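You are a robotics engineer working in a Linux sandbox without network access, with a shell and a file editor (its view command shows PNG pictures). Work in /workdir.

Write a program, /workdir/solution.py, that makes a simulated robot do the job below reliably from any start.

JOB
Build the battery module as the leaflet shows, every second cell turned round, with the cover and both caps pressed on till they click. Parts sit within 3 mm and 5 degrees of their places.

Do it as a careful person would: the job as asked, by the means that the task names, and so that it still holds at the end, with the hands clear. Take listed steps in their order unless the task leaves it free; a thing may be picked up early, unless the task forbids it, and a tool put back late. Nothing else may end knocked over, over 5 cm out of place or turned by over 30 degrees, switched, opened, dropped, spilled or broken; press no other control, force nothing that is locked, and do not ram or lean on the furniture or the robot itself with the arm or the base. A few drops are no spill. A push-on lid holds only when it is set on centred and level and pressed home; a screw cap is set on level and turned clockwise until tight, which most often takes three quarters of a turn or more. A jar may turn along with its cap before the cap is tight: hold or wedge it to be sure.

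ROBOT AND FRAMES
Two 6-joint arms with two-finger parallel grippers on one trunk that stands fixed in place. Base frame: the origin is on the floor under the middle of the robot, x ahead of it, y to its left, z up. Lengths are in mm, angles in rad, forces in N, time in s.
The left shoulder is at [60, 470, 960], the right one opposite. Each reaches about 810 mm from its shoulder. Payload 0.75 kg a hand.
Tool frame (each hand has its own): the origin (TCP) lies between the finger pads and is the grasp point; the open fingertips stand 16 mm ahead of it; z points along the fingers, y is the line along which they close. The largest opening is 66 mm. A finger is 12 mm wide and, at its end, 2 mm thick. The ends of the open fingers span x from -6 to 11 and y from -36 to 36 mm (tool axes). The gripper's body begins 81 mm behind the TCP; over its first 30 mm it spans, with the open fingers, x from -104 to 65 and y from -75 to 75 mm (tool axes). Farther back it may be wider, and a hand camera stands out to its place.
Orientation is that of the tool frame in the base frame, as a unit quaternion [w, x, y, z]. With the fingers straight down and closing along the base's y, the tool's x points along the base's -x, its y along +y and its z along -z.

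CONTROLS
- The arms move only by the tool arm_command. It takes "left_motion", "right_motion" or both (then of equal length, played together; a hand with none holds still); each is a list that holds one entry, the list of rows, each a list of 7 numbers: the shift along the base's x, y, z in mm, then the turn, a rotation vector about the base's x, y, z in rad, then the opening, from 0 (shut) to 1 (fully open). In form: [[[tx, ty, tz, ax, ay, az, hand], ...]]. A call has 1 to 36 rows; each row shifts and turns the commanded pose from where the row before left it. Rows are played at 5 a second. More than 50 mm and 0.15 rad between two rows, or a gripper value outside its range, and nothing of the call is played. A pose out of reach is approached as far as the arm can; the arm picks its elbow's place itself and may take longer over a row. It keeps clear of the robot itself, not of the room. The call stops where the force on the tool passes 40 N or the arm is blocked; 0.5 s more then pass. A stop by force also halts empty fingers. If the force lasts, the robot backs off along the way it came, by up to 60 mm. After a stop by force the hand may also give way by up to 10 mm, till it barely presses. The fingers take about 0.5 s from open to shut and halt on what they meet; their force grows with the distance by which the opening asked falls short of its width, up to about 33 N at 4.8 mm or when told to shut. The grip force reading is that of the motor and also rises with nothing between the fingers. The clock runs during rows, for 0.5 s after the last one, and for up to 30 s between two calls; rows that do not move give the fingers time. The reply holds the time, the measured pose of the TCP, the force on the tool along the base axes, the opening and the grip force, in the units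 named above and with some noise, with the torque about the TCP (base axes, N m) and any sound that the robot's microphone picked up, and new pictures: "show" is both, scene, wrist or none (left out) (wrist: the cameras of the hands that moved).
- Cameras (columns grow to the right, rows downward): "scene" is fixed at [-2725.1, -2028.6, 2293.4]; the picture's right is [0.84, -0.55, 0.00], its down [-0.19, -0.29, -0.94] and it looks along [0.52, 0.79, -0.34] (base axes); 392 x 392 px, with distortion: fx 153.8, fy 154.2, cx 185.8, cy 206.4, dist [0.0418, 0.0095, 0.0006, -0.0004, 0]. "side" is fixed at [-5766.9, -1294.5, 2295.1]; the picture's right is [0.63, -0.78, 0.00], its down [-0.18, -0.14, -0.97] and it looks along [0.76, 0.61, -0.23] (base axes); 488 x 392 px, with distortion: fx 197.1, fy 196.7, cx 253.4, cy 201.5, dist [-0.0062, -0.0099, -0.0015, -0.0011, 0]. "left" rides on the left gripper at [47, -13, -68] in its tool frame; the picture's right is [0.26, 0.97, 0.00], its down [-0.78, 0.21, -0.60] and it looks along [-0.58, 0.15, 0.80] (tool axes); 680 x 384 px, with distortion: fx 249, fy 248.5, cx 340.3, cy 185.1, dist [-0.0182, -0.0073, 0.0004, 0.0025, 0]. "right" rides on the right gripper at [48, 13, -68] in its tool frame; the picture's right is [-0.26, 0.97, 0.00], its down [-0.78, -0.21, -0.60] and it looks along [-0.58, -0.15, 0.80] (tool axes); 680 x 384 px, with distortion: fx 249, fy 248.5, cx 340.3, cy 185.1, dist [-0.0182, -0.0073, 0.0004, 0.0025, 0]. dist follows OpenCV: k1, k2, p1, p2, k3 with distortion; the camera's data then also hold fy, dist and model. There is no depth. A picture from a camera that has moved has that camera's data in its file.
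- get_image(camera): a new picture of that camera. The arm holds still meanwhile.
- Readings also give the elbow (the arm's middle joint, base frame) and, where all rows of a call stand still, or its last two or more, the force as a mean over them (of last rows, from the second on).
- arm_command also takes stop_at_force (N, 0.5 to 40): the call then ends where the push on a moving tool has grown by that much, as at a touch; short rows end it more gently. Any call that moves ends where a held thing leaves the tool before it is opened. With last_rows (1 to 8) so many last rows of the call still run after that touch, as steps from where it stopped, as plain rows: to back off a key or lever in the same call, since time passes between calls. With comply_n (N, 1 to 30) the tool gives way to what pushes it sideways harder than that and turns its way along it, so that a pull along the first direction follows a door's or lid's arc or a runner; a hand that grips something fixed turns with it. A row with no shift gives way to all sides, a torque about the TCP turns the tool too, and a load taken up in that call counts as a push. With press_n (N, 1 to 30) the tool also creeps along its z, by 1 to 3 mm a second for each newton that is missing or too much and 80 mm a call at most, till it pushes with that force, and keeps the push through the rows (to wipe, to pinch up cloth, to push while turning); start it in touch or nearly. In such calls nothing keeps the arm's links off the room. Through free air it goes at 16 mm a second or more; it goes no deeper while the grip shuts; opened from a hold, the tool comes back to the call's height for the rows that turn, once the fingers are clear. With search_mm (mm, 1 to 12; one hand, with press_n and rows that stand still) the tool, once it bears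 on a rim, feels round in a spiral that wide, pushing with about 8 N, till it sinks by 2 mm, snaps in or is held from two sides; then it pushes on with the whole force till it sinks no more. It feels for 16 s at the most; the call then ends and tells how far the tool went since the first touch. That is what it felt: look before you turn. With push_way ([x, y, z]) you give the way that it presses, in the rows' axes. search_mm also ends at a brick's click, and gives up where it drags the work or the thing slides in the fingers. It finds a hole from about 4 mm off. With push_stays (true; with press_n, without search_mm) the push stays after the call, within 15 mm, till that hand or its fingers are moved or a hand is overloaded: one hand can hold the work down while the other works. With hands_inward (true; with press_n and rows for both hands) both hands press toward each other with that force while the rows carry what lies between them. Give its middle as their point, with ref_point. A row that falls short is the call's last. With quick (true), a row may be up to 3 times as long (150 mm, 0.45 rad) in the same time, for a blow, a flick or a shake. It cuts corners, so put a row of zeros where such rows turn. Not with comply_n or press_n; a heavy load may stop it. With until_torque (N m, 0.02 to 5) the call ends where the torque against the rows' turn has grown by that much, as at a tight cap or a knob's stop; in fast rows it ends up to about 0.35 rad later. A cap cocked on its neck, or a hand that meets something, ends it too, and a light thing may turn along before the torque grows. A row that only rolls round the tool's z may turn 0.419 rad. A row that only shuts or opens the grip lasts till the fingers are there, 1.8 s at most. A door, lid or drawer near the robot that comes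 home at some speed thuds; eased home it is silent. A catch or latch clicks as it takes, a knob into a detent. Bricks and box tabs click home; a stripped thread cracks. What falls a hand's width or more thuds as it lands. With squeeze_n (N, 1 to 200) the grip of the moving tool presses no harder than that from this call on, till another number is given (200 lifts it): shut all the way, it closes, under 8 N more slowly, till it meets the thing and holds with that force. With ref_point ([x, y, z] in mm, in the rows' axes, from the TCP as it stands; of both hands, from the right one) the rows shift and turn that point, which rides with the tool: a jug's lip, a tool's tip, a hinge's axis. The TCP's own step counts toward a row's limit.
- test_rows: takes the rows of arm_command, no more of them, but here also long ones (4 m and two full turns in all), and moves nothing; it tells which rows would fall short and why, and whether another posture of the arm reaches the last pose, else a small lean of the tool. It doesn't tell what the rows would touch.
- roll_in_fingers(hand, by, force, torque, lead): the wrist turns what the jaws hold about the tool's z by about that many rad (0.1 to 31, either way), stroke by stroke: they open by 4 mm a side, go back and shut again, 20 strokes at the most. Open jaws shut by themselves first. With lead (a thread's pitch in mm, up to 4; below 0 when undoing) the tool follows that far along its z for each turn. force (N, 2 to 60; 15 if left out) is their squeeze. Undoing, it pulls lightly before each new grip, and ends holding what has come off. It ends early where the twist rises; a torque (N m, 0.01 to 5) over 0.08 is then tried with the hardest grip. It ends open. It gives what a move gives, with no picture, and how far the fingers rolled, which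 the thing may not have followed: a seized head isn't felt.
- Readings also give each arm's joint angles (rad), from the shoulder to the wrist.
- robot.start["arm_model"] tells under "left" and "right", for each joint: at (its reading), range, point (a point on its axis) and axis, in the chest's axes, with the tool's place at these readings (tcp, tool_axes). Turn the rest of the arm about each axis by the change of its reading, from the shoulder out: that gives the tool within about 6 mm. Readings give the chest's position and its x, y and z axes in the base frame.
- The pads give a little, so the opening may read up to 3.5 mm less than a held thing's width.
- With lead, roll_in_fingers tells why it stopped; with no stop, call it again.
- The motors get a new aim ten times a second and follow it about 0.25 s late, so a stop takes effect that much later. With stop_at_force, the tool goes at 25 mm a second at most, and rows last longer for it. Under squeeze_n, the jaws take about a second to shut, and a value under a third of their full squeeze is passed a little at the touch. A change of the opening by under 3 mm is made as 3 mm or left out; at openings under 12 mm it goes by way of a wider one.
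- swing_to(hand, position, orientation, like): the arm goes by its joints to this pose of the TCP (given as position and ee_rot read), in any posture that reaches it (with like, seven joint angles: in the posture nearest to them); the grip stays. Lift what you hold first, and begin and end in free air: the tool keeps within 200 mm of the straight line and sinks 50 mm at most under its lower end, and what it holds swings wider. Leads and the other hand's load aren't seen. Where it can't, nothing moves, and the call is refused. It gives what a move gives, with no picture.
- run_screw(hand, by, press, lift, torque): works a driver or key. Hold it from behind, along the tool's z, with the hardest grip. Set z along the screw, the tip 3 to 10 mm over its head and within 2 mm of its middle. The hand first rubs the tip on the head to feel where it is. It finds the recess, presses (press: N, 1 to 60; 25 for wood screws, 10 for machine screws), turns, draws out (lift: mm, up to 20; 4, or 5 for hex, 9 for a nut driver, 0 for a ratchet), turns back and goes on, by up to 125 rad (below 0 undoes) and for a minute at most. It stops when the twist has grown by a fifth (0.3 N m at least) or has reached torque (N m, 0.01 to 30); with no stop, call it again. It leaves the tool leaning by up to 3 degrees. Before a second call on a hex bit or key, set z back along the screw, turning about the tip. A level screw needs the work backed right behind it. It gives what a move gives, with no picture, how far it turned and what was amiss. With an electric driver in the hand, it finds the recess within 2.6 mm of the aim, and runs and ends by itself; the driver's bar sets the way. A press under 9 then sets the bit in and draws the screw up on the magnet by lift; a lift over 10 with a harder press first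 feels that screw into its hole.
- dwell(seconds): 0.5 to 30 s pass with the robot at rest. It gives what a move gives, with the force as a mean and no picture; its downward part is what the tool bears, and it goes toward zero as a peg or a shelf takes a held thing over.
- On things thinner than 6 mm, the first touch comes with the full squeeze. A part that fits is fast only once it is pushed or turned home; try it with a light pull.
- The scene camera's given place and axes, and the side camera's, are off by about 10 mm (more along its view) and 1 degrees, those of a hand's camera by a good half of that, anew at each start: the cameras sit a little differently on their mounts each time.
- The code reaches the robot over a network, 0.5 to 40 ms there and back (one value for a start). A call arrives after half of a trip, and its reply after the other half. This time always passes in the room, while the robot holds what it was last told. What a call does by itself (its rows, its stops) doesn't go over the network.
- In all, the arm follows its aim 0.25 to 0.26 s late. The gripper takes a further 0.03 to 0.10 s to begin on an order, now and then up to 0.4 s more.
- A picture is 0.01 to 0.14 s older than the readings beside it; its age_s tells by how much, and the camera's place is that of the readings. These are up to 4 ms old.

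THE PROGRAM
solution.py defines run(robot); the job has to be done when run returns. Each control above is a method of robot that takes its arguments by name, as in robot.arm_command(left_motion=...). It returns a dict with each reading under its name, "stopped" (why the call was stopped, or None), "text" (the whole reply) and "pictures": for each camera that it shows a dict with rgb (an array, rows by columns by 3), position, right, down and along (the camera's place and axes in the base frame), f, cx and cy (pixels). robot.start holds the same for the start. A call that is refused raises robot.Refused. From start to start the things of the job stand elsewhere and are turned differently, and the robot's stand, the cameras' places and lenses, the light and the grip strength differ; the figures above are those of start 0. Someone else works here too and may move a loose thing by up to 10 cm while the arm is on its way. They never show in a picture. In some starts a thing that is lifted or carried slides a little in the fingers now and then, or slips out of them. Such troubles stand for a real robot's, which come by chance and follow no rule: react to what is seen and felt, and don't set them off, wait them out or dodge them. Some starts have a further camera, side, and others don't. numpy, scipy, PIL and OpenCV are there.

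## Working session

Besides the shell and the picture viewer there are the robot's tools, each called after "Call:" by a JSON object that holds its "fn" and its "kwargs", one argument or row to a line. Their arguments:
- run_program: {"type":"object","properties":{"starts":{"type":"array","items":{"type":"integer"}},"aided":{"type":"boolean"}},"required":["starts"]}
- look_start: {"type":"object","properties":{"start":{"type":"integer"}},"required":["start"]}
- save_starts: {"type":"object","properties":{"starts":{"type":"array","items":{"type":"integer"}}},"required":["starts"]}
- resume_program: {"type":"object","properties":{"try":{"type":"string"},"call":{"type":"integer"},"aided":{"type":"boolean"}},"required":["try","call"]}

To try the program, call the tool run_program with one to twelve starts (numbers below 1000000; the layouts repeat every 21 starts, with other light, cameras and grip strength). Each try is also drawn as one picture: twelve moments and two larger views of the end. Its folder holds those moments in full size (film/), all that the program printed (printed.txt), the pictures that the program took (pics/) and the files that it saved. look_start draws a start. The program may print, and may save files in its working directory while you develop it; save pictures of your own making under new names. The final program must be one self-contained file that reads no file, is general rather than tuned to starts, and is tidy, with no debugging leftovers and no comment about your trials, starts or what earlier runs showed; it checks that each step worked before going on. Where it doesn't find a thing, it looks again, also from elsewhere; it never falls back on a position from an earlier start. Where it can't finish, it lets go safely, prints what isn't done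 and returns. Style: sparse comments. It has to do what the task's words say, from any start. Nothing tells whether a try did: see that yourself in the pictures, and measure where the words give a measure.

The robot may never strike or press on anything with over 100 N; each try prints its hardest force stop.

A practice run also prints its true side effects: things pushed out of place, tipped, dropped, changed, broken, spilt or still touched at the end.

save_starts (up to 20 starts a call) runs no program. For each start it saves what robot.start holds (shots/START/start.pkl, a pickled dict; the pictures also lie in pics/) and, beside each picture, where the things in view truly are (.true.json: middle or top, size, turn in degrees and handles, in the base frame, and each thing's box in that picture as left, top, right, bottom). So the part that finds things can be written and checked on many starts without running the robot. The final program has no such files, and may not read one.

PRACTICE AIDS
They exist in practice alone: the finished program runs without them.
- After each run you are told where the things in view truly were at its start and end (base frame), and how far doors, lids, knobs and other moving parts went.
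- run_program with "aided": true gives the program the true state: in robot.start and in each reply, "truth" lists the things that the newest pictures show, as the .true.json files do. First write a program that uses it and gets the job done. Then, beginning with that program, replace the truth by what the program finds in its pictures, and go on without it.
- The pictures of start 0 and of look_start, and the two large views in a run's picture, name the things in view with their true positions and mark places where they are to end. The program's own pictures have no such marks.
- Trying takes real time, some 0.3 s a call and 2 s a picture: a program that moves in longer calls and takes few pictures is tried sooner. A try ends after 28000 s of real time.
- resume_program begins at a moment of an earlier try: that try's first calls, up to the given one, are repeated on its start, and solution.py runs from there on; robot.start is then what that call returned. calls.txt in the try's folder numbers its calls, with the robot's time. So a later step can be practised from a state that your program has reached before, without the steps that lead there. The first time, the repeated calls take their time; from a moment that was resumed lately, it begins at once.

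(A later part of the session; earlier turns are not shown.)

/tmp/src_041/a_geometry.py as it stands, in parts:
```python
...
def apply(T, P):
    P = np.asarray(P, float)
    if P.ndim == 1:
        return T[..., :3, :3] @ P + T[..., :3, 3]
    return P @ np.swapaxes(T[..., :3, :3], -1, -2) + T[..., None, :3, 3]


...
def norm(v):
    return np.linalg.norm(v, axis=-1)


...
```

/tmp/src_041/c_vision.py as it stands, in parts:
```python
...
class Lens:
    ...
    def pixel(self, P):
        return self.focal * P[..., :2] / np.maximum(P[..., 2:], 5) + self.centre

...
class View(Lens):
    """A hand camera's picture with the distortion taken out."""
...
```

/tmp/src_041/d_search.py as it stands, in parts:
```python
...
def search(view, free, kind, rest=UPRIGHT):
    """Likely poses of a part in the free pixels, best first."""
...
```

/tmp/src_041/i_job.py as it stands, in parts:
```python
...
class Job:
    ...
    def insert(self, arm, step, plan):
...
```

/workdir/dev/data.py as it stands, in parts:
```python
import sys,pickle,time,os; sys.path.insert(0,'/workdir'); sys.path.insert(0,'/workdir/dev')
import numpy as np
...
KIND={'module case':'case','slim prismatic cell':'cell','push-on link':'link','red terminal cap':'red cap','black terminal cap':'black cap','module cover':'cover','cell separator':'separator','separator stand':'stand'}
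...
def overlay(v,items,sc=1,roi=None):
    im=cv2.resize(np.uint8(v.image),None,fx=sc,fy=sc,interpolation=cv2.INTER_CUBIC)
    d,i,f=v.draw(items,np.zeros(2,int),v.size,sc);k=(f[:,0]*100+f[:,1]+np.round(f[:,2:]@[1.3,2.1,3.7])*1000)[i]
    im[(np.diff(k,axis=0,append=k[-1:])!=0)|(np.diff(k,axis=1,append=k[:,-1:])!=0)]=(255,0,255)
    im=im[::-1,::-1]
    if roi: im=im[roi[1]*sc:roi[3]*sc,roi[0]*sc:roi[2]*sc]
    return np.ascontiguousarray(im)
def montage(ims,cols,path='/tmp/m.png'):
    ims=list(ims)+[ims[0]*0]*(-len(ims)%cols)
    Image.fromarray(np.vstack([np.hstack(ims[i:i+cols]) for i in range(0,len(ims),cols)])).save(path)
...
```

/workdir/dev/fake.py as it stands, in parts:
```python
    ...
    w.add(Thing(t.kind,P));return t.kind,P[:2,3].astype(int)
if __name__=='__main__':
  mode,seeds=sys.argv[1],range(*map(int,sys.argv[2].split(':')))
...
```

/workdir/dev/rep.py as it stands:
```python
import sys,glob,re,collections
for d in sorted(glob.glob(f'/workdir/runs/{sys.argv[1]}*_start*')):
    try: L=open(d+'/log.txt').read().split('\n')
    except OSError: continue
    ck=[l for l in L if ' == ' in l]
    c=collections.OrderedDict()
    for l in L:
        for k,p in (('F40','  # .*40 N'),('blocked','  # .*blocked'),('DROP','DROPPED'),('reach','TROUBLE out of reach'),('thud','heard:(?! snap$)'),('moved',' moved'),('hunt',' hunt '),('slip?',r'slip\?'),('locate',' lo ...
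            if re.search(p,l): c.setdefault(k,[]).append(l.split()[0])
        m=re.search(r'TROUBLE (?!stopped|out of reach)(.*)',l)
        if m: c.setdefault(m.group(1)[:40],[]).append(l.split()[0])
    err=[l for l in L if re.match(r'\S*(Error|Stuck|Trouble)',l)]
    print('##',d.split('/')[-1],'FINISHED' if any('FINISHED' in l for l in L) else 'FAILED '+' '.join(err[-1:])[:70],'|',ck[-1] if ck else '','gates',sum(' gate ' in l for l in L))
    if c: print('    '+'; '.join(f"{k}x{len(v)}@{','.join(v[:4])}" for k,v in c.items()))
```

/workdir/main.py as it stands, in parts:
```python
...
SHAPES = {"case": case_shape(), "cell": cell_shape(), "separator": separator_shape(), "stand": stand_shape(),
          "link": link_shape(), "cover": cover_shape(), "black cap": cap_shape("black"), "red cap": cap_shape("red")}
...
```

Call:
{"fn": "run_program", "kwargs": {
  "starts": [126,127,128,129,130,131,132,133],
  "aided": true
}}

```text
start 126: the program ran to its end; ended at 2194 s after 707 calls; force stops 0; side effects: none; picture: runs/041_start126/film.png
truly, at the start (base frame, mm): slim prismatic cell middle [449.0, -65.0, 795.0], turned -32.0 degrees; slim prismatic cell middle [677.0, 109.0, 795.0], turned -117.0 degrees; slim prismatic cell middle [436.0, 177.0, 795.0], turned -96.0 degrees; slim prismatic cell middle [605.0, 213.0, 795.0], turned -159.0 degrees; cell separator middle [592.0, -257.0, 792.0], turned -115.0 degrees; push-on link middle [524.0, -452.0, 748.0], turned 65.0 degrees; cell separator middle [566.0, -311.0, 792.0], turned -115.0 degrees; push-on link middle [518.0, -602.0, 748.0], turned -163.0 degrees; cell separator middle [540.0, -366.0, 792.0], turned -115.0 degrees; push-on link middle [305.0, -344.0, 748.0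], turned -25.0 degrees; module cover middle [780.0, -486.0, 765.0], turned 38.0 degrees; black terminal cap middle [532.0, 250.0, 751.0], turned 69.0 degrees; red terminal cap middle [567.0, 347.0, 751.0], turned -137.0 degrees; module case middle [555.0, -100.0, 798.0], turned -90.0 degrees; separator stand middle [566.0, -311.0, 755.0], turned -115.0 degrees
truly, at the end (base frame, mm): slim prismatic cell middle [554.0, -51.0, 808.0], turned -90.0 degrees; slim prismatic cell middle [554.0, -84.0, 808.0], turned 90.0 degrees; slim prismatic cell middle [555.0, -150.0, 808.0], turned 90.0 degrees; slim prismatic cell middle [554.0, -117.0, 808.0], turned -90.0 degrees; cell separator middle [553.0, -69.0, 819.0], turned -90.0 degrees; cell separator middle [555.0, -102.0, 819.0], turned -90.0 degrees; cell separator middle [555.0, -134.0, 819.0], turned -90.0 degrees; module cover middle [555.0, -100.0, 866.0], turned -90.0 degrees; black terminal cap middle [524.0, -51.0, 878.0], turned 178.0 degrees; red terminal cap middle [522.0, -149.0, 884.0], turned -137.0 degrees; separator stand middle [565.0, -313.0, 755.0], turned -116.0 degrees
finished ['red cap']

start 127: the program ran to its end; ended at 2003 s after 741 calls; force stops 0; side effects: none; picture: runs/041_start127/film.png
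truly, at the start (base frame, mm): slim prismatic cell middle [448.0, -62.0, 795.0], turned 31.0 degrees; slim prismatic cell middle [513.0, 94.0, 795.0], turned 57.0 degrees; slim prismatic cell middle [610.0, 181.0, 795.0], turned 83.0 degrees; slim prismatic cell middle [394.0, 146.0, 795.0], turned -175.0 degrees; cell separator middle [480.0, -228.0, 792.0], turned -93.0 degrees; push-on link middle [727.0, -321.0, 748.0], turned 35.0 degrees; cell separator middle [477.0, -288.0, 792.0], turned -93.0 degrees; push-on link middle [567.0, -427.0, 748.0], turned 78.0 degrees; cell separator middle [474.0, -348.0, 792.0], turned -93.0 degrees; push-on link middle [632.0, -469.0, 748.0], turned 59.0 degrees; module cover middle [698.0, -186.0, 765.0], turned 82.0 degrees; black terminal cap middle [644.0, 350.0, 751.0], turned 110.0 degrees; red terminal cap middle [589.0, 379.0, 751.0], turned 125.0 degrees; separator stand middle [477.0, -288.0, 755.0], turned -93.0 degrees; module case middle [555.0, -100.0, 798.0], turned -90.0 degrees
truly, at the end (base frame, mm): slim prismatic cell middle [554.0, -51.0, 808.0], turned -90.0 degrees; slim prismatic cell middle [554.0, -84.0, 808.0], turned 90.0 degrees; slim prismatic cell middle [554.0, -150.0, 808.0], turned 90.0 degrees; slim prismatic cell middle [554.0, -117.0, 808.0], turned -90.0 degrees; module cover middle [555.0, -101.0, 866.0], turned -90.0 degrees; black terminal cap middle [524.0, -51.0, 878.0], turned -164.0 degrees; red terminal cap middle [525.0, -150.0, 878.0], turned -139.0 degrees; separator stand middle [477.0, -289.0, 755.0], turned -93.0 degrees
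finished []

start 128: the program ran to its end; ended at 1389 s after 444 calls; force stops 0; side effects: none; picture: runs/041_start128/film.png
truly, at the start (base frame, mm): slim prismatic cell middle [291.0, -44.0, 795.0], turned -170.0 degrees; slim prismatic cell middle [414.0, 171.0, 795.0], turned 43.0 degrees; slim prismatic cell middle [615.0, 115.0, 795.0], turned -75.0 degrees; slim prismatic cell middle [495.0, 346.0, 795.0], turned 4.0 degrees; cell separator middle [399.0, -161.0, 792.0], turned -77.0 degrees; push-on link middle [591.0, -476.0, 748.0], turned 100.0 degrees; cell separator middle [412.0, -219.0, 792.0], turned -77.0 degrees; push-on link middle [314.0, -385.0, 748.0], turned -85.0 degrees; cell separator middle [425.0, -278.0, 792.0], turned -77.0 degrees; push-on link middle [380.0, -383.0, 748.0], turned -127.0 degrees; module cover middle [580.0, -231.0, 765.0], turned -55.0 degrees; black terminal cap middle [468.0, 482.0, 751.0], turned -20.0 degrees; red terminal cap middle [676.0, 283.0, 751.0], turned -38.0 degrees; module case middle [455.0, 0.0, 798.0], turned -90.0 degrees; separator stand middle [412.0, -219.0, 755.0], turned -77.0 degrees
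truly, at the end (base frame, mm): slim prismatic cell middle [454.0, -17.0, 808.0], turned -90.0 degrees; slim prismatic cell middle [455.0, -50.0, 808.0], turned 90.0 degrees; module cover middle [454.0, 0.0, 866.0], turned -90.0 degrees; black terminal cap middle [424.0, 50.0, 878.0], turned 80.0 degrees; red terminal cap middle [425.0, -49.0, 878.0], turned -40.0 degrees; separator stand middle [412.0, -220.0, 755.0], turned -78.0 degrees
finished []

start 129: the program ran to its end; ended at 2009 s after 678 calls; force stops 0; side effects: none; picture: runs/041_start129/film.png
truly, at the start (base frame, mm): slim prismatic cell middle [704.0, -182.0, 795.0], turned 41.0 degrees; slim prismatic cell middle [595.0, 159.0, 795.0], turned -161.0 degrees; slim prismatic cell middle [491.0, 113.0, 795.0], turned -170.0 degrees; slim prismatic cell middle [435.0, 243.0, 795.0], turned 31.0 degrees; cell separator middle [540.0, -313.0, 792.0], turned -80.0 degrees; push-on link middle [518.0, -537.0, 748.0], turned -90.0 degrees; cell separator middle [551.0, -372.0, 792.0], turned -80.0 degrees; push-on link middle [386.0, -331.0, 748.0], turned 18.0 degrees; cell separator middle [562.0, -431.0, 792.0], turned -80.0 degrees; push-on link middle [433.0, -460.0, 748.0], turned 56.0 degrees; module cover middle [760.0, -400.0, 765.0], turned -133.0 degrees; black terminal cap middle [524.0, 362.0, 751.0], turned 180.0 degrees; red terminal cap middle [560.0, 423.0, 751.0], turned 134.0 degrees; module case middle [555.0, -100.0, 798.0], turned -90.0 degrees; separator stand middle [551.0, -372.0, 755.0], turned -80.0 degrees
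truly, at the end (base frame, mm): slim prismatic cell middle [554.0, -150.0, 808.0], turned 90.0 degrees; slim prismatic cell middle [554.0, -84.0, 808.0], turned 90.0 degrees; slim prismatic cell middle [555.0, -117.0, 808.0], turned -90.0 degrees; slim prismatic cell middle [554.0, -51.0, 808.0], turned -90.0 degrees; module cover middle [555.0, -100.0, 866.0], turned -90.0 degrees; black terminal cap middle [525.0, -50.0, 878.0], turned 153.0 degrees; red terminal cap middle [524.0, -149.0, 878.0], turned -155.0 degrees; separator stand middle [551.0, -371.0, 755.0], turned -80.0 degrees
finished []

start 130: the program ran to its end; ended at 1564 s after 510 calls; force stops 0; side effects: none; picture: runs/041_start130/film.png
truly, at the start (base frame, mm): slim prismatic cell middle [349.0, -73.0, 795.0], turned 22.0 degrees; slim prismatic cell middle [560.0, 134.0, 795.0], turned -2.0 degrees; slim prismatic cell middle [362.0, 105.0, 795.0], turned 27.0 degrees; slim prismatic cell middle [480.0, 248.0, 795.0], turned -3.0 degrees; cell separator middle [448.0, -280.0, 792.0], turned -83.0 degrees; push-on link middle [742.0, -471.0, 748.0], turned 155.0 degrees; cell separator middle [455.0, -339.0, 792.0], turned -83.0 degrees; push-on link middle [411.0, -167.0, 748.0], turned 173.0 degrees; cell separator middle [463.0, -399.0, 792.0], turned -83.0 degrees; push-on link middle [664.0, -485.0, 748.0], turned -168.0 degrees; module cover middle [644.0, -346.0, 765.0], turned 101.0 degrees; black terminal cap middle [416.0, 285.0, 751.0], turned 76.0 degrees; red terminal cap middle [470.0, 380.0, 751.0], turned 176.0 degrees; separator stand middle [455.0, -339.0, 755.0], turned -83.0 degrees; module case middle [505.0, -100.0, 798.0], turned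 -90.0 degrees
truly, at the end (base frame, mm): slim prismatic cell middle [504.0, -50.0, 808.0], turned -90.0 degrees; slim prismatic cell middle [504.0, -150.0, 808.0], turned 90.0 degrees; slim prismatic cell middle [504.0, -117.0, 808.0], turned -90.0 degrees; slim prismatic cell middle [504.0, -84.0, 808.0], turned 90.0 degrees; cell separator middle [504.0, -134.0, 819.0], turned -90.0 degrees; module cover middle [505.0, -100.0, 866.0], turned -90.0 degrees; black terminal cap middle [475.0, -51.0, 878.0], turned -74.0 degrees; red terminal cap middle [475.0, -150.0, 878.0], turned 26.0 degrees; separator stand middle [455.0, -339.0, 755.0], turned -83.0 degrees
finished []

start 131: the program ran to its end; ended at 1431 s after 462 calls; force stops 2, the hardest at 40 N; side effects: none; picture: runs/041_start131/film.png
truly, at the start (base frame, mm): slim prismatic cell middle [415.0, -47.0, 795.0], turned -22.0 degrees; slim prismatic cell middle [497.0, 89.0, 795.0], turned -19.0 degrees; slim prismatic cell middle [395.0, 142.0, 795.0], turned -73.0 degrees; slim prismatic cell middle [454.0, 264.0, 795.0], turned -76.0 degrees; cell separator middle [516.0, -250.0, 792.0], turned -84.0 degrees; push-on link middle [415.0, -242.0, 748.0], turned -114.0 degrees; cell separator middle [523.0, -309.0, 792.0], turned -84.0 degrees; push-on link middle [432.0, -389.0, 748.0], turned 78.0 degrees; cell separator middle [529.0, -369.0, 792.0], turned -84.0 degrees; module cover middle [728.0, -312.0, 765.0], turned -77.0 degrees; black terminal cap middle [558.0, 156.0, 751.0], turned -37.0 degrees; module case middle [555.0, -100.0, 798.0], turned -90.0 degrees; separator stand middle [523.0, -309.0, 755.0], turned -84.0 degrees
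truly, at the end (base frame, mm): slim prismatic cell middle [555.0, -51.0, 808.0], turned -90.0 degrees; slim prismatic cell middle [555.0, -117.0, 808.0], turned -90.0 degrees; slim prismatic cell middle [554.0, -84.0, 808.0], turned 90.0 degrees; cell separator middle [556.0, -67.0, 819.0], turned -90.0 degrees; cell separator middle [555.0, -100.0, 819.0], turned -89.0 degrees; cell separator middle [556.0, -134.0, 819.0], turned -90.0 degrees; module cover middle [554.0, -100.0, 866.0], turned -90.0 degrees; red terminal cap middle [524.0, -150.0, 878.0], turned -121.0 degrees; separator stand middle [523.0, -311.0, 755.0], turned -84.0 degrees
finished []

start 132: the program ran to its end; ended at 2784 s after 977 calls; force stops 1, the hardest at 40 N; side effects: none; picture: runs/041_start132/film.png
truly, at the start (base frame, mm): slim prismatic cell middle [379.0, 79.0, 795.0], turned -81.0 degrees; slim prismatic cell middle [630.0, 182.0, 795.0], turned -167.0 degrees; slim prismatic cell middle [455.0, 163.0, 795.0], turned -94.0 degrees; slim prismatic cell middle [430.0, 288.0, 795.0], turned 143.0 degrees; cell separator middle [481.0, -250.0, 792.0], turned -85.0 degrees; push-on link middle [405.0, -199.0, 748.0], turned 81.0 degrees; cell separator middle [485.0, -310.0, 792.0], turned -85.0 degrees; push-on link middle [619.0, -138.0, 748.0], turned 29.0 degrees; cell separator middle [490.0, -370.0, 792.0], turned -85.0 degrees; push-on link middle [286.0, -272.0, 748.0], turned 138.0 degrees; module cover middle [653.0, -334.0, 765.0], turned 73.0 degrees; black terminal cap middle [567.0, 310.0, 751.0], turned 166.0 degrees; red terminal cap middle [535.0, 388.0, 751.0], turned -124.0 degrees; module case middle [505.0, -50.0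, 798.0], turned -90.0 degrees; separator stand middle [485.0, -310.0, 755.0], turned -85.0 degrees
truly, at the end (base frame, mm): slim prismatic cell middle [504.0, 0.0, 808.0], turned -90.0 degrees; slim prismatic cell middle [504.0, -33.0, 808.0], turned 90.0 degrees; slim prismatic cell middle [505.0, -67.0, 808.0], turned -90.0 degrees; slim prismatic cell middle [504.0, -100.0, 808.0], turned 90.0 degrees; module cover middle [505.0, -50.0, 866.0], turned -90.0 degrees; black terminal cap middle [341.0, 78.0, 751.0], turned -28.0 degrees; red terminal cap middle [475.0, -100.0, 878.0], turned -78.0 degrees; separator stand middle [486.0, -311.0, 755.0], turned -86.0 degrees
finished ['black cap']

start 133: the program ran to its end; ended at 2714 s after 1020 calls; force stops 0; side effects: none; picture: runs/041_start133/film.png
truly, at the start (base frame, mm): slim prismatic cell middle [607.0, -170.0, 795.0], turned 125.0 degrees; slim prismatic cell middle [475.0, -2.0, 795.0], turned -68.0 degrees; slim prismatic cell middle [532.0, 97.0, 795.0], turned -163.0 degrees; slim prismatic cell middle [358.0, 110.0, 795.0], turned -114.0 degrees; cell separator middle [431.0, -389.0, 792.0], turned -111.0 degrees; push-on link middle [272.0, -323.0, 748.0], turned 166.0 degrees; cell separator middle [409.0, -445.0, 792.0], turned -111.0 degrees; push-on link middle [302.0, -240.0, 748.0], turned -130.0 degrees; cell separator middle [388.0, -501.0, 792.0], turned -111.0 degrees; push-on link middle [557.0, -314.0, 748.0], turned -24.0 degrees; module cover middle [582.0, -525.0, 765.0], turned -50.0 degrees; black terminal cap middle [389.0, 268.0, 751.0], turned -88.0 degrees; red terminal cap middle [599.0, 173.0, 751.0], turned -92.0 degrees;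 module case middle [455.0, -200.0, 798.0], turned -90.0 degrees; separator stand middle [409.0, -445.0, 755.0], turned -111.0 degrees
truly, at the end (base frame, mm): slim prismatic cell middle [455.0, -217.0, 808.0], turned -90.0 degrees; slim prismatic cell middle [455.0, -150.0, 808.0], turned -90.0 degrees; slim prismatic cell middle [454.0, -250.0, 808.0], turned 90.0 degrees; slim prismatic cell middle [454.0, -184.0, 808.0], turned 90.0 degrees; cell separator middle [454.0, -166.0, 819.0], turned -90.0 degrees; cell separator middle [506.0, -420.0, 745.0], turned -20.0 degrees; cell separator middle [454.0, -200.0, 819.0], turned 91.0 degrees; module cover middle [455.0, -200.0, 866.0], turned -90.0 degrees; black terminal cap middle [425.0, -151.0, 878.0], turned 46.0 degrees; red terminal cap middle [424.0, -250.0, 878.0], turned -42.0 degrees; separator stand middle [409.0, -445.0, 755.0], turned -110.0 degrees; module case middle [455.0, -200.0, 798.0], turned -90.0 degrees
finished ['separator 3']
```

```bash
cd /workdir; python3 dev/rep.py 041; cat > dev/rec.py <<'EOF'
"""per drop: how the recovery went"""
import sys,glob,re
for d in sorted(glob.glob(f'/workdir/runs/{sys.argv[1]}*_start*')):
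    out=[];on=False;step=None
    for l in open(d+'/log.txt'):
        w=l.split()
        if len(w)<2: continue
        if w[1]=='DROPPED': out.append(f'\n  {w[0]} {w[2]}:');on=True
        elif on:
            if w[1]=='hunt': out.append('h')
            if w[1]=='pick': out.append('p%s%s%s'%('L' if 'LYING' in l else '','>' if 'False' in l else '',re.search(r'tilt \S+ (\S+)',l)[1].replace('.00','')))
            if w[1] in('moved','coax','tipped','UNDO','STUCK'): out.append(w[1])
            if w[1]=='TROUBLE' and 'INJ' not in l: out.append('!'+' '.join(w[2:6]))
            if w[1]=='placed': out.append('OK@'+w[0]);on=False
    import itertools
    print(d[-12:],' '.join(k if n==1 else f'{k}x{n}' for k,n in ((k,len(list(g))) for k,g in itertools.groupby(out)))[:900])
EOF
python3 dev/rec.py 041
```

```text
## 041_start126 FINISHED | 688 == red cap t=2149 cpu=410 467MB gates 32
    INJECTED: the held thing left the toolx7@30,71,206,381; DROPx7@30,71,206,381; huntx7@33,74,209,384; slip?x1@53; setdownx4@91,138,502,605; LYINGx21@165,172,177,187; the cell does not show clearlyx3@172,177,214; movedx6@227,386,389,446; locatex2@653,679; UNDOx1@679; missed the red capx1@688; no clear wayx11@688,688,688,688
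## 041_start127 FINISHED | 719 == red cap t=1964 cpu=205 435MB gates 42
    INJECTED: the held thing left the toolx4@33,338,415,509; slip?x6@36,36,419,508; setdownx8@38,79,120,168; DROPx2@338,509; huntx4@341,466,471,512; movedx4@344,464,469,515; missed the black capx1@489; the black cap does not show clearlyx2@496,501; LYINGx3@512,515,529; the black cap does not go inx2@590,641
## 041_start128 FINISHED | 427 == red cap t=1347 cpu=150 353MB gates 25
    slip?x2@91,405; setdownx2@120,407; INJECTED: the held thing left the toolx2@159,388; DROPx2@159,388; huntx2@162,391; movedx2@380,394; LYINGx3@391,394,409
## 041_start129 FINISHED | 659 == red cap t=1972 cpu=178 456MB gates 35
    setdownx7@32,83,126,171; slip?x13@46,81,186,493; INJECTED: the held thing left the toolx3@385,479,610; DROPx3@385,479,610; huntx3@389,482,613; the cover does not show clearlyx3@394,408,412; missed the coverx1@403; movedx2@414,628; the black cap does not show clearlyx1@486; LYINGx1@628
## 041_start130 FINISHED | 486 == red cap t=1521 cpu=166 304MB gates 26
    INJECTED: the held thing left the toolx4@55,198,307,423; slip?x1@62; setdownx2@90,136; DROPx3@198,307,423; huntx5@201,203,205,310; LYINGx2@225,227; movedx3@227,313,428; locatex1@259
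## 041_start131 FINISHED | 437 == red cap t=1378 cpu=160 413MB gates 25
    setdownx5@58,97,142,399; slip?x4@109,140,321,395; INJECTED: the held thing left the toolx2@128,385; F40x2@130,132; DROPx1@385; huntx1@388; movedx1@405; LYINGx2@405,419
## 041_start132 FINISHED | 954 == red cap t=2732 cpu=255 330MB gates 70
    INJECTED: the held thing left the toolx2@29,551; DROPx4@29,78,286,551; huntx10@32,81,176,178; setdownx8@68,96,141,275; LYINGx14@187,191,195,200; the cell does not show clearlyx7@191,195,206,210; F40x1@200; slip?x16@397,471,471,471; locatex2@607,843; UNDOx2@607,843; the black cap does not go inx5@648,686,784,895; movedx1@937
## 041_start133 FINISHED | 996 == red cap t=2669 cpu=280 371MB gates 86
    setdownx3@92,141,970; INJECTED: the held thing left the toolx3@196,480,526; DROPx3@196,480,526; huntx6@199,483,529,532; LYINGx24@219,225,230,244; movedx6@225,230,485,536; missed the separatorx3@244,259,270; the separator does not show clearlyx15@275,283,289,294; slip?x6@496,912,922,922; the red cap does not show clearlyx1@545; the red cap does not go inx8@602,658,707,762
041_start126 
  30 cell: h p28 OK@62 
  71 cell: h p>28 p28 OK@119 
  206 cell: h pL>6.40 !the cell does not pL>6.40 tipped pL>6.40 moved pL>6.40 tipped p28 OK@312 
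  381 link: h p16.20 moved p16.20 moved p16.20 OK@405 
  453 link: h p16.20 moved p16.20 OK@474 
  545 black: h pL24 OK@563 
  588 red: h p>24 moved p>24 p24 OK@630
041_start127 
  338 link: h p16.20 moved p16.20 OK@362 
  509 black: h pL>24 moved pL>24 pL24 !the black cap doesx2 p24 OK@667
041_start128 
  159 separator: h p3 OK@190 
  388 red: h pL>24 moved pL>24 pL24 OK@427
041_start129 
  385 cover: h p14 !the cover does not p56 !missed the cover p56 !the cover does not p56 !the cover does not p14 moved p14 OK@456 
  479 black: h p24 !the black cap does p24x2 OK@582 
  610 red: h p>24 p24 moved pL>24 p24 OK@659
041_start130 
  198 separator: hx3 p3 OK@225 
  307 link: h p18.20 moved p18.20 OK@328 
  423 black: h p24 moved p24 OK@446
041_start131 
  385 red: h p>24 p24 moved pL>24 pL24 OK@437
041_start132 
  29 cell: h p28 OK@54 
  78 cell: h p>28 p28 OK@124 
  286 cell: h p28 OK@316 
  551 black: hx3 pL24 OK@576
041_start133 
  196 separator: h p3 OK@219 
  480 black: h pL>24 moved pL24 OK@502 
  526 red: hx3 pL24 moved p24 moved h p24 !the red cap does p24 moved p24 !the red cap doesx8 pL24 OK@996
```

```bash
cd /workdir; ls -l --time-style=+%H:%M runs/041_start*/log.txt runs/041_start*/ck/00[0-2]* | awk '{print $6,$7}' | sed 's/runs.041_//' | awk 'NR%3==1' | head -12; sed -n '/^588 /,$p' runs/041_start126/log.txt | grep -v "==\|lean" | cut -c1-165 | head -48
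```

```text
03:44 start126/ck/0022_87.3.pkl
04:15 start127/log.txt
04:05 start128/log.txt
04:15 start129/log.txt
04:07 start130/log.txt
03:44 start132/ck/0022_87.0.pkl
04:26 start133/log.txt
588   # arm_command 
588 TROUBLE INJECTED: the held thing left the tool
588 DROPPED red cap (499.2 282.1 875.8)
591 hunt red cap (500.0 280.0) True
591 pick red cap left (464.8 309.2 740.0) cost 3.4 0 8 False tilt 0 24 over 0.0 q2 1.76 
593 moved
593 pick red cap left (464.9 309.0 740.0) cost 3.4 0 8 False tilt 0 24 over 0.0 q2 1.76 
600 at pick [0.2 -0.6 -0.6 | -0.2 0.1 -0.0]
601 width 22.50 [0.4 -0.3 -0.3 | -0.2 0.0 -0.0]
602 grip 0.96 101 [0.5 -0.2 -2.3 | -0.2 -0.6 0.2] 22.50
602 place red cap (295.0 75.0 740.0) cost 3.4 0 False over 0.0 q2 1.64
603 grip 0.97 91 [0.0 0.1 -0.1 | -0.0 0.1 0.0] 22.50
605 set down [294.4 74.7 738.1 | 0.0 -0.1 157.4]
607 pick red cap right (294.4 74.7 740.0) cost 0.4 0 8 True tilt 15 24 over 0.0 q2 1.11 
619 at pick [-1.0 0.1 0.4 | 0.1 0.2 0.2]
620 width 22.50 [-0.3 0.0 0.5 | 0.1 0.0 0.1]
621 grip 0.95 99 [1.4 0.0 -3.3 | 0.1 -0.2 0.0] 22.50
621 place red cap (527.5 -146.4 867.3) cost 0.0 0 True over 0.0 q2 1.11
623 grip 0.87 95 [-0.0 0.0 -0.1 | 0.0 0.2 0.0] 22.50
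626 gate 6 (0.0 0.0) True [0.4 -0.1 4.3 | 0.0 0.1 -0.1] [-1.0 -0.1 -3.3 | -0.2 0.8 0.1]
626 end [-1.0 -0.1 0.0 | -0.2 0.8 0.1] (1.8 1.1 1.0)
630 placed 0.77 3.00 0.00 2.95 true (0.0 -0.5 5.8)
634 touch right 15.00 [-0.8 0.1 6.5 | -0.2 0.5 -0.1]
648 inspect 0.45 5.96 0.01 5.84 true (-3.0 -1.5 5.8)
650 inspect 1.22 2.55 0.01 2.52 true (-3.0 -1.5 5.8)
653 locate 1.00 [-2.4 -0.8 2.5 | 0.3 -1.2 -1.4]
659 touch right 15.00 [-0.8 -0.1 6.5 | -0.2 0.3 -0.0]
673 inspect 0.46 6.40 0.00 6.36 true (-5.0 -3.5 5.8)
675 inspect 0.46 6.29 0.00 6.25 true (-5.0 -3.5 5.8)
677 inspect 0.46 6.50 0.00 6.42 true (-5.0 -3.5 5.8)
679 locate 0.95 [-3.4 0.9 11.9 | 12.9 2.0 2.5]
679 UNDO True
679 pick red cap right (523.2 -145.8 878.8) cost 0.6 0 8 True tilt 13 24 over 0.0 q2 1.17 LYING
686 at pick [-1.0 0.3 0.3 | 0.0 0.3 0.2]
687 width 18.00 [-1.0 0.3 0.4 | 0.0 0.3 0.2]
688 TROUBLE missed the red cap
688 pick red cap left (523.0 -148.2 878.5) cost 29.9 0 8 False tilt 62 24 over 0.0 q2 0.64 LYING
688 TROUBLE no clear way
688 pick red cap left (523.0 -148.2 878.5) cost 29.9 0 8 False tilt 62 24 over 0.0 q2 0.64 LYING
688 TROUBLE no clear way
688 pick red cap left (523.0 -148.2 878.5) cost 29.9 0 8 False tilt 62 24 over 0.0 q2 0.64 LYING
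688 TROUBLE no clear way
688 pick red cap left (523.0 -148.2 878.5) cost 29.9 0 8 False tilt 62 24 over 0.0 q2 0.64 LYING
688 TROUBLE no clear way
688 pick red cap left (523.0 -148.2 878.5) cost 29.9 0 8 False tilt 62 24 over 0.0 q2 0.64 LYING
688 TROUBLE no clear way
688 pick red cap left (523.0 -148.2 878.5) cost 29.9 0 8 False tilt 62 24 over 0.0 q2 0.64 LYING
688 TROUBLE no clear way
```

```bash
cd /workdir/dev; cat > zoom.py <<'EOF'
"""zoom.py KIND radius RUN:n_tag ...  -> /tmp/m.png : raw and overlay crops round the part of that kind nearest to the camera"""
import sys;sys.path.insert(0,'/workdir/dev')
from data import *
def load(spec):
    run,n=spec.split(':');f=sorted(glob.glob(f'/workdir/runs/*{run}/ov/{int(n.split("_")[0]):04d}_{n.split("_")[1] if "_" in n else ""}*.pkl'))[-1]
    d=pickle.load(open(f,'rb'));v=View(d['picture']);v.pose=d['pose'];v.free=np.unpackbits(d['free'])[:v.free.size].reshape(v.free.shape)>0
    return v,[(k,T) for k,T in d['items']],d
if __name__=='__main__':
    tiles=[];kind=sys.argv[1];S=int(os.environ.get('S',160))
    for spec in sys.argv[3:]:
        v,items,d=load(spec);c=[T for k,T in items if k and kind in k and T[2,3]>0]
        k=[k for k in SHAPES if kind in k][0]
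        P=min((apply(T,SHAPES[k].middle) for T in c),key=lambda P:norm(P)*(1+norm(P[:2])/P[2])) if c else np.array([0,0,200.])
        r=int(float(sys.argv[2])*v.focal[0]/P[2]);u=v.pixel(P).astype(int);row=[]
        for im,sc in ((np.uint8(np.clip(255*(v.image/255.)**(0.55 if 'black' in kind else 1),0,255)),1),(overlay(v,[(SHAPES[k],T) for k,T in items if k],2)[::-1,::-1],2)):
            R=r*sc;im=np.pad(im,((R,R),(R,R),(0,0)))[u[1]*sc:u[1]*sc+2*R,u[0]*sc:u[0]*sc+2*R][::-1,::-1]
            row.append(cv2.resize(np.ascontiguousarray(im),(S,S),interpolation=cv2.INTER_CUBIC))
        im=np.ascontiguousarray(np.vstack(row));cv2.putText(im,spec[-12:],(3,12),0,.4,(255,255,255),1);tiles.append(im)
    n=min(len(tiles),1000//S);tiles+=[tiles[0]*0]*(-len(tiles)%n)
    Image.fromarray(np.vstack([np.hstack(tiles[i:i+n]) for i in range(0,len(tiles),n)])).save('/tmp/m.png')
EOF
ls ../runs/041_start126/ov | grep -E "^0(59|60|62|63|64)" | grep pkl | tr '\n' ' '; python3 zoom.py "red cap" 28 start126:591 start126:593 start126:595 start126:602 start126:621 start126:650
```

```text
0591_see.pkl 0593_see.pkl 0595_see.pkl 0602_grip.pkl 0603_grip.pkl 0621_grip.pkl 0623_grip.pkl 0623_see.pkl 0630_see.pkl 0648_see.pkl 
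```

View /tmp/m.png

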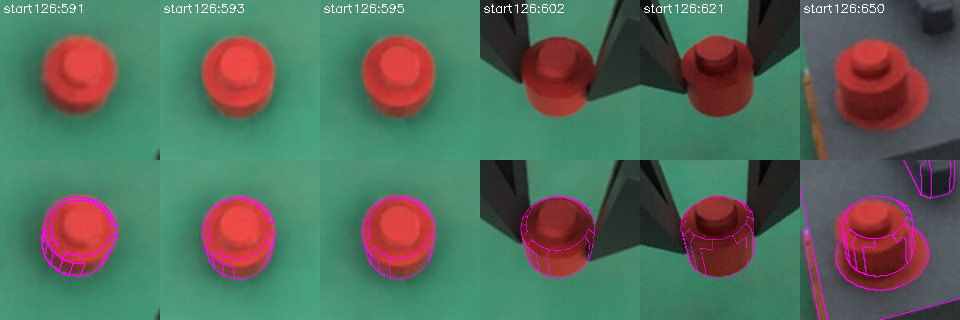

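```bash
cd /workdir; sed -n '1,/def find_mount/p' src/c_vision.py | cut -c1-200 | head -215
```

```text
# ---------------------------------------------------------------- pictures

GREEN, BLUE, RED, ORANGE, YELLOW, DARK, GREY, WHITE = range(8)
SUITS = np.zeros((len(PAINTS), 8))
for paints, hues in (("mat", {GREEN: 1}), ("blue", {BLUE: 1}), ("red", {RED: 1}), ("yellow", {YELLOW: 1}),
                     ("wood orange copper", {ORANGE: 1}), ("black ring hole", {DARK: 1, GREY: 0.4}),
                     ("white", {WHITE: 1, GREY: 0.5}), ("vent steel case floor", {GREY: 1, WHITE: 0.7, DARK: 0.6}),
                     ("cover handle", {GREY: 1, DARK: 0.9}), ("pit", dict.fromkeys(range(8), 0.8))):
    SUITS[np.ix_([PAINTS.index(paint) for paint in paints.split()], list(hues))] = list(hues.values())


def classify(image, free):
    hue, saturation, value = cv2.split(cv2.cvtColor(image / 255, cv2.COLOR_RGB2HSV))
    tinted = saturation * value > 0.055
    mat = tinted & (hue > 120) & (hue < 178) & (saturation > 0.28)
    level = np.median(value[mat & free]) if (mat & free).sum() > 1500 else 0.53
    strong = tinted & (saturation > np.where(value > 0.85, 0.28, 0.4))
    return np.uint8(np.select(
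        [mat, strong & (hue > 190) & (hue < 240), strong & ((hue < 13) | (hue > 335)), strong & (hue < 39),
         strong & (hue < 72), value < 0.58 * level, value < min(1.35 * level, 0.88)], range(7), WHITE))


def sample(image, u):
    u = u.astype(np.float32)
    return cv2.remap(image, u[..., 0], u[..., 1], cv2.INTER_LINEAR, borderMode=cv2.BORDER_REPLICATE)


class Lens:
    def __init__(self, fx, fy, cx, cy, width, height):
        self.focal, self.centre, self.size = np.array([fx, fy]), np.array([cx, cy]), np.array([width, height])

    def pixel(self, P):
        return self.focal * P[..., :2] / np.maximum(P[..., 2:], 5) + self.centre

    def ray(self, u):
        return np.concatenate([(u - self.centre) / self.focal, np.ones(u.shape[:-1] + (1,))], -1)

    def shift(self, P, n):
        """Pixels that the points P move along n for a small shift and turn in the camera frame."""
        a = n * self.focal / P[:, 2:]
        a = np.c_[a, -(a * P[:, :2]).sum(1) / P[:, 2]]
        return np.c_[a, np.cross(P, a)]

    def window(self, shape, T, pad):
        P = apply(T, shape.vertices)
        u = self.pixel(P)
        low = np.clip(np.floor(u.min(0)) - pad, 0, self.size).astype(int)
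        high = np.clip(np.ceil(u.max(0)) + pad, 0, self.size).astype(int)
        return (low, high) if (high - low).min() > 12 and P[:, 2].max() > 20 else None

    def outside_fingers(self, mount, width):
        covered = np.zeros(self.size[::-1], np.uint8)
        blade = np.vstack([FINGER.reshape(-1, 3), (20, 5, -40)])
        for s, P in itertools.product((1, -1), (blade, KNUCKLE)):
            u = self.pixel(apply(inv(mount), (P + (0, width / 2, 0)) * (1, s, 1)))
            cv2.fillConvexPoly(covered, cv2.convexHull(np.rint(u).astype(np.int32)), 1)
        return cv2.dilate(covered, np.ones((5, 5), np.uint8)) == 0

    def draw(self, items, low, high, fine=2):
        """Draws (shape, pose in the camera frame) pairs: inverse depth, a face per pixel, and the faces."""
        us, vs = (np.float32(a - 0.5 + (np.arange((b - a) * fine) + 0.5) / fine) for a, b in zip(low, high))
        depth, index = np.zeros((len(vs), len(us)), np.float32), np.zeros((len(vs), len(us)), np.int16)
        faces = [(-1, 0, 0.0, 0.0, 0.0)]
        for owner, (shape, T) in enumerate(items):
            V, N = apply(T, shape.vertices), shape.normals @ T[:3, :3].T
            U = self.pixel(V)
            if (U.max(0) < low).any() or (U.min(0) > high).any():
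                continue
            offset = (N * V[shape.cuts[:-1]]).sum(1)
            for i in np.flatnonzero(offset < -1e-3):
                P, u = V[shape.cuts[i]:shape.cuts[i + 1]], U[shape.cuts[i]:shape.cuts[i + 1]]
                if P[:, 2].min() < 8:
                    u = self.pixel(cut_near(P, 8))
                    if len(u) < 3:
                        continue
                (a0, b0), (a1, b1) = u.min(0), u.max(0)
                (a0, a1), (b0, b1) = us.searchsorted((a0, a1)), vs.searchsorted((b0, b1))
                if a0 >= a1 or b0 >= b1:
                    continue
                X, Y, e = us[a0:a1], vs[b0:b1, None], np.concatenate([u[1:], u[:1]]) - u
                cross = u[:, 0] + (Y - u[:, 1]) * (e[:, 0] / np.where(e[:, 1] == 0, 1, e[:, 1]))
                left = np.where(e[:, 1] > 1e-9, cross, -np.inf).max(1, keepdims=True)
                right = np.where(e[:, 1] < -1e-9, cross, np.inf).min(1, keepdims=True)
                n = N[i] / offset[i]
                z = (np.float32((X - self.centre[0]) * n[0] / self.focal[0])
                     + np.float32((Y - self.centre[1]) * n[1] / self.focal[1] + n[2]))
                front = (X >= left) & (X < right) & (z > depth[b0:b1, a0:a1])
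                np.copyto(depth[b0:b1, a0:a1], z, where=front)
                index[b0:b1, a0:a1][front] = len(faces)
                faces.append((owner, shape.paints[i], *N[i]))
        return depth, index, np.array(faces)


def cut_near(P, near):
    kept = []
    for a, b in zip(P, np.roll(P, -1, 0)):
        if a[2] >= near:
            kept.append(a)
        if (a[2] >= near) != (b[2] >= near):
            kept.append(a + (b - a) * (near - a[2]) / (b[2] - a[2]))
    return np.reshape(kept, (-1, 3))


class View(Lens):
    """A hand camera's picture with the distortion taken out."""

    def __init__(self, picture):
        super().__init__(picture["f"], picture["fy"], picture["cx"], picture["cy"], *picture["rgb"].shape[1::-1])
        K = np.array([[self.focal[0], 0, self.centre[0]], [0, self.focal[1], self.centre[1]], [0, 0, 1]])
        x, y = cv2.initUndistortRectifyMap(K, np.array(picture["dist"], float), None, K, self.size.tolist(), cv2.CV_32FC1)
        self.image = cv2.remap(np.float32(picture["rgb"]), x, y, cv2.INTER_CUBIC, borderMode=cv2.BORDER_REPLICATE)
        self.image = np.clip(self.image, 0, 255)
        self.free = (x > 1) & (x < self.size[0] - 2) & (y > 1) & (y < self.size[1] - 2)
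        U, _, V = np.linalg.svd(np.array([picture["right"], picture["down"], picture["along"]]).T)
        self.read = frame(picture["position"], U @ V)
        self.smooth = {blur: cv2.GaussianBlur(self.image, (0, 0), blur) for blur in (0.6, 1.1)}
        self.hues, self.pose, self.measured = classify(self.smooth[0.6], self.free), None, set()

    def agreement(self, items):
        """Shares of the first item: in plain view, coloured as drawn, and showing the bare mat."""
        shape, T = items[0]
        window = self.window(shape, T, 0)
        if window is None:
            return 0.0, 0.0, 0.0
        low, high = window
        _, index, faces = self.draw(items, low, high, 1)
        area = np.s_[low[1]:high[1], low[0]:high[0]]
        own = (faces[index, 0] == 0) & self.free[area]
        if own.sum() < 40:
            return 0.0, 0.0, 0.0
        whole = cv2.contourArea(cv2.convexHull(np.float32(self.pixel(apply(T, shape.vertices)))))
        hues, core = self.hues[area][own], cv2.erode(np.uint8(own), np.ones((5, 5), np.uint8))[own]
        bare = core @ (1.0 * (hues == GREEN)) / (core.sum() + 30.0)
        return own.sum() / whole, SUITS[faces[index[own], 1].astype(int), hues].mean(), bare

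    def favour(self, items):
        """By how many pixels the first item suits the picture better as it is than turned round."""
        (shape, T), suits = items[0], []
        low, high = self.window(shape, T, 6)
        area = np.s_[low[1]:high[1], low[0]:high[0]]
        for pose in (T, T @ HALF_TURN):
            _, index, faces = self.draw([(shape, pose)] + items[1:], low, high, 1)
            suits.append(SUITS[faces[index, 1].astype(int), self.hues[area]] * (faces[index, 0] == 0))
        return (suits[0] - suits[1])[self.free[area]].sum()

    def misfit(self, T, others):
        """How many pixels speak against a separator at this pose."""
        _, index, faces = self.draw([(SHAPES["separator"], T)] + others, (0, 0), self.size, 1)
        shown, drawn = np.uint8(self.hues == YELLOW), np.uint8(faces[index, 1] == PAINTS.index("yellow"))
        own, near = (faces[index, 0] == 0) & self.free, np.ones((7, 7), np.uint8)
        return (own > cv2.dilate(shown, near)).sum() + (shown > cv2.dilate(drawn, near)).sum()

    def stray(self, T, others):
        """The area, in square mm, of the yellow that shows over a seated separator and should not."""
        region = np.zeros(self.free.shape, np.uint8)
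        cv2.fillConvexPoly(region, cv2.convexHull(np.int32(self.pixel(apply(T, corners(-65, 65, -2, 2, 70, 125))))), 1)
        _, index, faces = self.draw([(SHAPES["separator"], T)] + others, (0, 0), self.size, 1)
        drawn = cv2.dilate(np.uint8(faces[index, 1] == PAINTS.index("yellow")), np.ones((5, 5), np.uint8))
        return ((self.hues == YELLOW) & self.free & (region > drawn)).sum() * (norm(apply(T, 85 * UP)) / self.focal[0]) ** 2

    def edges(self, items, reach):
        """Points on the drawn edges of the first item, and shifts along their normals that suit the picture."""
        window = self.window(*items[0], 12)
        if window is None:
            return None
        low, high = window
        depth, index, faces = self.draw(items, low, high)
        area, paints = np.s_[low[1]:high[1], low[0]:high[0]], faces[:, 1].astype(int)
        shade = 0.72 + 0.28 * np.clip(faces[:, 2:] @ self.pose[2, :3], -0.5, 1)
        face = index[::2, ::2]
        pure = cv2.morphologyEx(face, cv2.MORPH_GRADIENT, np.ones((3, 3))) == 0
        pure &= self.free[area] & (SUITS[paints[face], self.hues[area]] > 0.45)
        colours = 3 * np.c_[np.array(list(PAINT.values()))[paints] * shade[:, None], np.ones(len(faces))]
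        np.add.at(colours, face[pure], np.c_[self.image[area][pure], np.ones(pure.sum())])
        colours = np.float32(colours / colours[:, 3:] - (0, 0, 0, 1))
        colours[0] = 0, 0, 0, 1
        drawn = cv2.resize(colours.take(index, 0), (high - low).tolist(), interpolation=cv2.INTER_AREA)
        beside = cv2.erode(np.float32((drawn[..., 3] > 0.99) & self.free[area]), np.ones((min(reach, 12) + 3,) * 2))[..., None]
        ground = cv2.blur(np.dstack([self.image[area] * beside, beside]), (25, 25)) + 0.01 * np.float32([*PAINT["mat"], 1])
        drawn = drawn[..., :3] + drawn[..., 3:] * ground[..., :3] / ground[..., 3:]
        blur, step = (0.6, 0.5) if reach < 8 else (1.1, 1.0)
        drawn = cv2.GaussianBlur(drawn, (0, 0), blur + 0.4)
        gx, gy = (cv2.Sobel(drawn, cv2.CV_32F, *d, scale=1 / 8) for d in ((1, 0), (0, 1)))
        xx, yy, xy = (cv2.blur((a * b).sum(2), (3, 3)) for a, b in ((gx, gx), (gy, gy), (gx, gy)))
        g = np.sqrt((gx * gx + gy * gy).sum(2)) * (np.hypot(xx - yy, 2 * xy) > 0.8 * (xx + yy))
        g *= cv2.erode(np.uint8(self.free[area]), np.ones((7, 7), np.uint8))
        g[:4] = g[-4:] = g[:, :4] = g[:, -4:] = 0
        y, x = np.nonzero(g > 5)
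        angle = np.arctan2(2 * xy[y, x], xx[y, x] - yy[y, x]) / 2
        n = np.c_[np.cos(angle), np.sin(angle)]
        dx, dy = np.rint(n).astype(int).T
        keep = (g[y, x] >= g[y + dy, x + dx]) & (g[y, x] > g[y - dy, x - dx])
        keep &= np.where(np.abs(n[:, 0]) > np.abs(n[:, 1]), y, x) % (2 if (high - low).prod() < 1e4 else 3) == 0
        u = np.c_[x, y].astype(float)
        a, b = (tuple(np.rint(2 * u + 0.5 + s * 2.2 * n).astype(int).T[::-1]) for s in (1, -1))
        keep &= faces[np.where(depth[a] > depth[b], index[a], index[b]), 0] == 0
        if keep.sum() < 6:
            return None
        z = np.maximum(depth[a], depth[b])
        z = np.where(np.abs(depth[a] - depth[b]) < 0.02 * z, (depth[a] + depth[b]) / 2, z)
        u, n, z = u[keep], n[keep], z[keep]

        def slopes(image, at, count):
            along = at[:, None] + (np.arange(-count, count + 2) - 0.5)[:, None] * step * n[:, None]
            return np.diff(sum(sample(image, along + k * n[:, None, ::-1] * (1, -1)) for k in (-1, 0, 1)) / 3, axis=1)

        span = int(reach / step)
        A = slopes(drawn, u, 5)
        B = np.lib.stride_tricks.sliding_window_view(slopes(self.smooth[blur], u + low, 5 + span), 11, axis=1)
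        aa, bb = (A * A).sum((1, 2))[:, None], np.einsum("nsck,nsck->ns", B, B)
        c = np.einsum("nkc,nsck->ns", A, B) / np.sqrt(aa * (bb + 0.06 * aa + 8 * step))
        before, mid, after = c[:, :-2], c[:, 1:-1], c[:, 2:]
        quality = np.where((mid > before) & (mid >= after) & (mid > 0.45), mid, 0)
        fraction = np.clip(0.5 * (before - after) / np.minimum(before - 2 * mid + after, -1e-6), -0.5, 0.5)
        top = np.argsort(-quality, axis=1)[:, :4]
```

```bash
cd /workdir/dev; S=140 python3 zoom.py "black cap" 28 start127:512 start127:515 start127:529 start127:531 start132:560 start132:562 start129:482 start129:486 start129:493 start130:426 start130:428 start133:483 start133:485 start126:548 2>&1 | tail -3; ls ../runs/041_start132/ov | grep -E "^05[5-7]" | grep pkl | tr '\n' ' ';ls ../runs/041_start127/ov | grep -E "^05[1-4]" | grep pkl | tr '\n' ' '; ls ../runs/041_start129/ov | grep -E "^04[89]" | grep pkl | tr '\n' ' '
```

```text
    run,n=spec.split(':');f=sorted(glob.glob(f'/workdir/runs/*{run}/ov/{int(n.split("_")[0]):04d}_{n.split("_")[1] if "_" in n else ""}*.pkl'))[-1]
                            ~~~~~~~~~~~~~~~~~~~~~~~~~~~~~~~~~~~~~~~~~~~~~~~~~~~~~~~~~~~~~~~~~~~~~~~~~~~~~~~~~~~~~~~~~~~~~~~~~~~~~~~~~~~~~~~~~~~^^^^
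IndexError: list index out of range
0550_grip.pkl 0554_see.pkl 0557_see.pkl 0560_see.pkl 0562_see.pkl 0567_grip.pkl 0570_grip.pkl 0570_see.pkl 0576_see.pkl 0512_see.pkl 0515_see.pkl 0517_see.pkl 0523_grip.pkl 0525_grip.pkl 0531_see.pkl 0538_grip.pkl 0540_grip.pkl 0540_see.pkl 0549_grip.pkl 0482_see.pkl 0484_see.pkl 0486_see.pkl 0488_see.pkl 0493_grip.pkl 0494_grip.pkl 
```

```bash
cd /workdir/dev; S=140 python3 zoom.py "black cap" 24 start127:512 start127:515 start127:523 start127:531 start127:538 start132:560 start132:562 start132:567 start129:484 start129:493 start130:428 start133:485 start126:548 start126:550 2>&1 | tail -3
```

```text
(no output)
```

View /tmp/m.png

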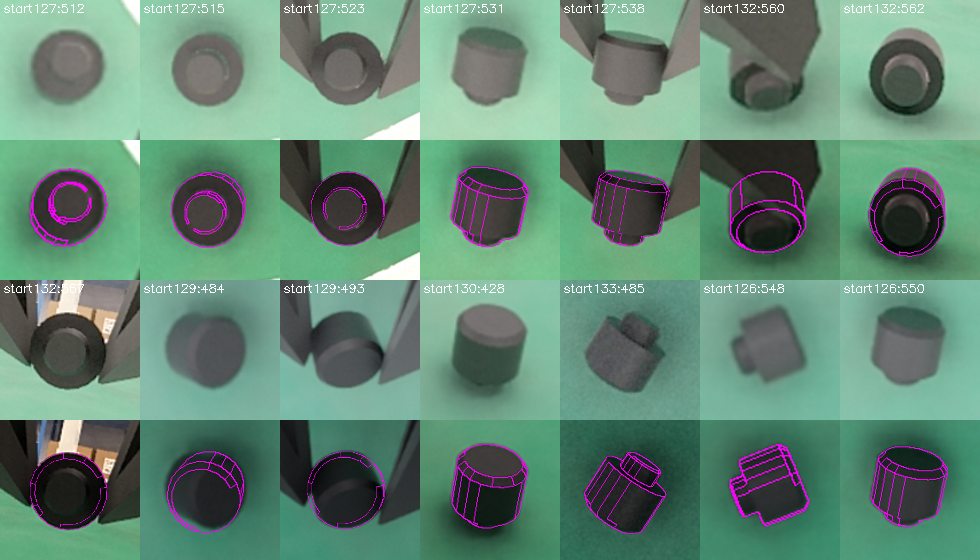

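```bash
cd /workdir/dev; cat > mkcaps.py <<'EOF'
from zoom import *
out=[]
for f in sorted(glob.glob('/workdir/runs/04[01]*/ov/*_see.pkl')+glob.glob('/workdir/runs/038*/ov/*_see.pkl')):
    d=pickle.load(open(f,'rb'));log=open(f.split('/ov')[0]+'/log.txt').read();n=int(f.split('/')[-1][:4])
    for t in d['truth'] or []:
        k=KIND.get(t['name'],'')
        first=[int(l.split()[0]) for l in log.split('\n') if 'DROPPED '+k+' ' in l or 'from '+k in l]
        if 'cap' not in k or not first or n<first[0] or t['centre'][2]>760: continue
        P=apply(inv(d['pose']),np.array(t['centre'],float))
        if norm(P)<340 and P[2]>0.7*norm(P): out.append((f,k,np.array(t['centre'],float),t.get('tilt'),norm(P),t.get('turn')))
pickle.dump(out,open('/tmp/caps.pkl','wb'));print(len(out),collections.Counter((o[1],o[3]) for o in out) if 0 else '')
import collections;print(collections.Counter((o[1][:3],o[3]) for o in out));print(t)
EOF
python3 mkcaps.py; sed -n '/def fit/,/def find_mount/p' ../src/c_vision.py
```

```text
72 
Counter({('red', 90): 22, ('red', 180): 16, ('bla', 90): 9, ('bla', 180): 8, ('bla', 0): 8, ('bla', 44): 5, ('red', 45): 3, ('red', 0): 1})
{'name': 'leaflet', 'centre': [793.0, -162.0, 873.0], 'size': [420.0, 193.0, 265.0], 'yaw': -91.0, 'tilt': 0, 'foot_top_z': [740.0, 1005.0]}
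    def fit(self, shape, expected, spread, others, reaches, start=None):
        """Fits a pose (camera frame) to the edges; spread is the covariance of the expected one, in its own frame."""
        prior, T = np.linalg.inv(spread), expected if start is None else start
        for reach in reaches:
            found = self.edges([(shape, T)] + others, reach)
            if found is None:
                return None
            J, shifts, quality, weight = found
            J, pull, x = J @ adjoint(T), prior @ log(inv(T) @ expected), np.zeros(6)
            for sigma in np.geomspace(0.7 * reach, max(0.6, reach / 8), 8):
                p = quality ** 2 * np.exp(-((shifts - (J @ x)[:, None]) / sigma) ** 2 / 2)
                total = p.sum(1)
                w = weight * total / (total + 0.15) * quality.max(1) / max(sigma, 1) ** 2
                H, g = J.T @ (J * w[:, None]), J.T @ (w * (p * shifts).sum(1) / np.maximum(total, 1e-12))
                x = np.linalg.solve(H + prior, g + pull)
            T = T @ exp(x)
        hits = ((np.abs(shifts - (J @ x)[:, None]) < 1.2) & (quality > 0.6)).any(1)
        return Fit(T, H, g - H @ x, np.average(hits, weights=weight), hits.sum())

    def find_mount(self, mount, width):
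```

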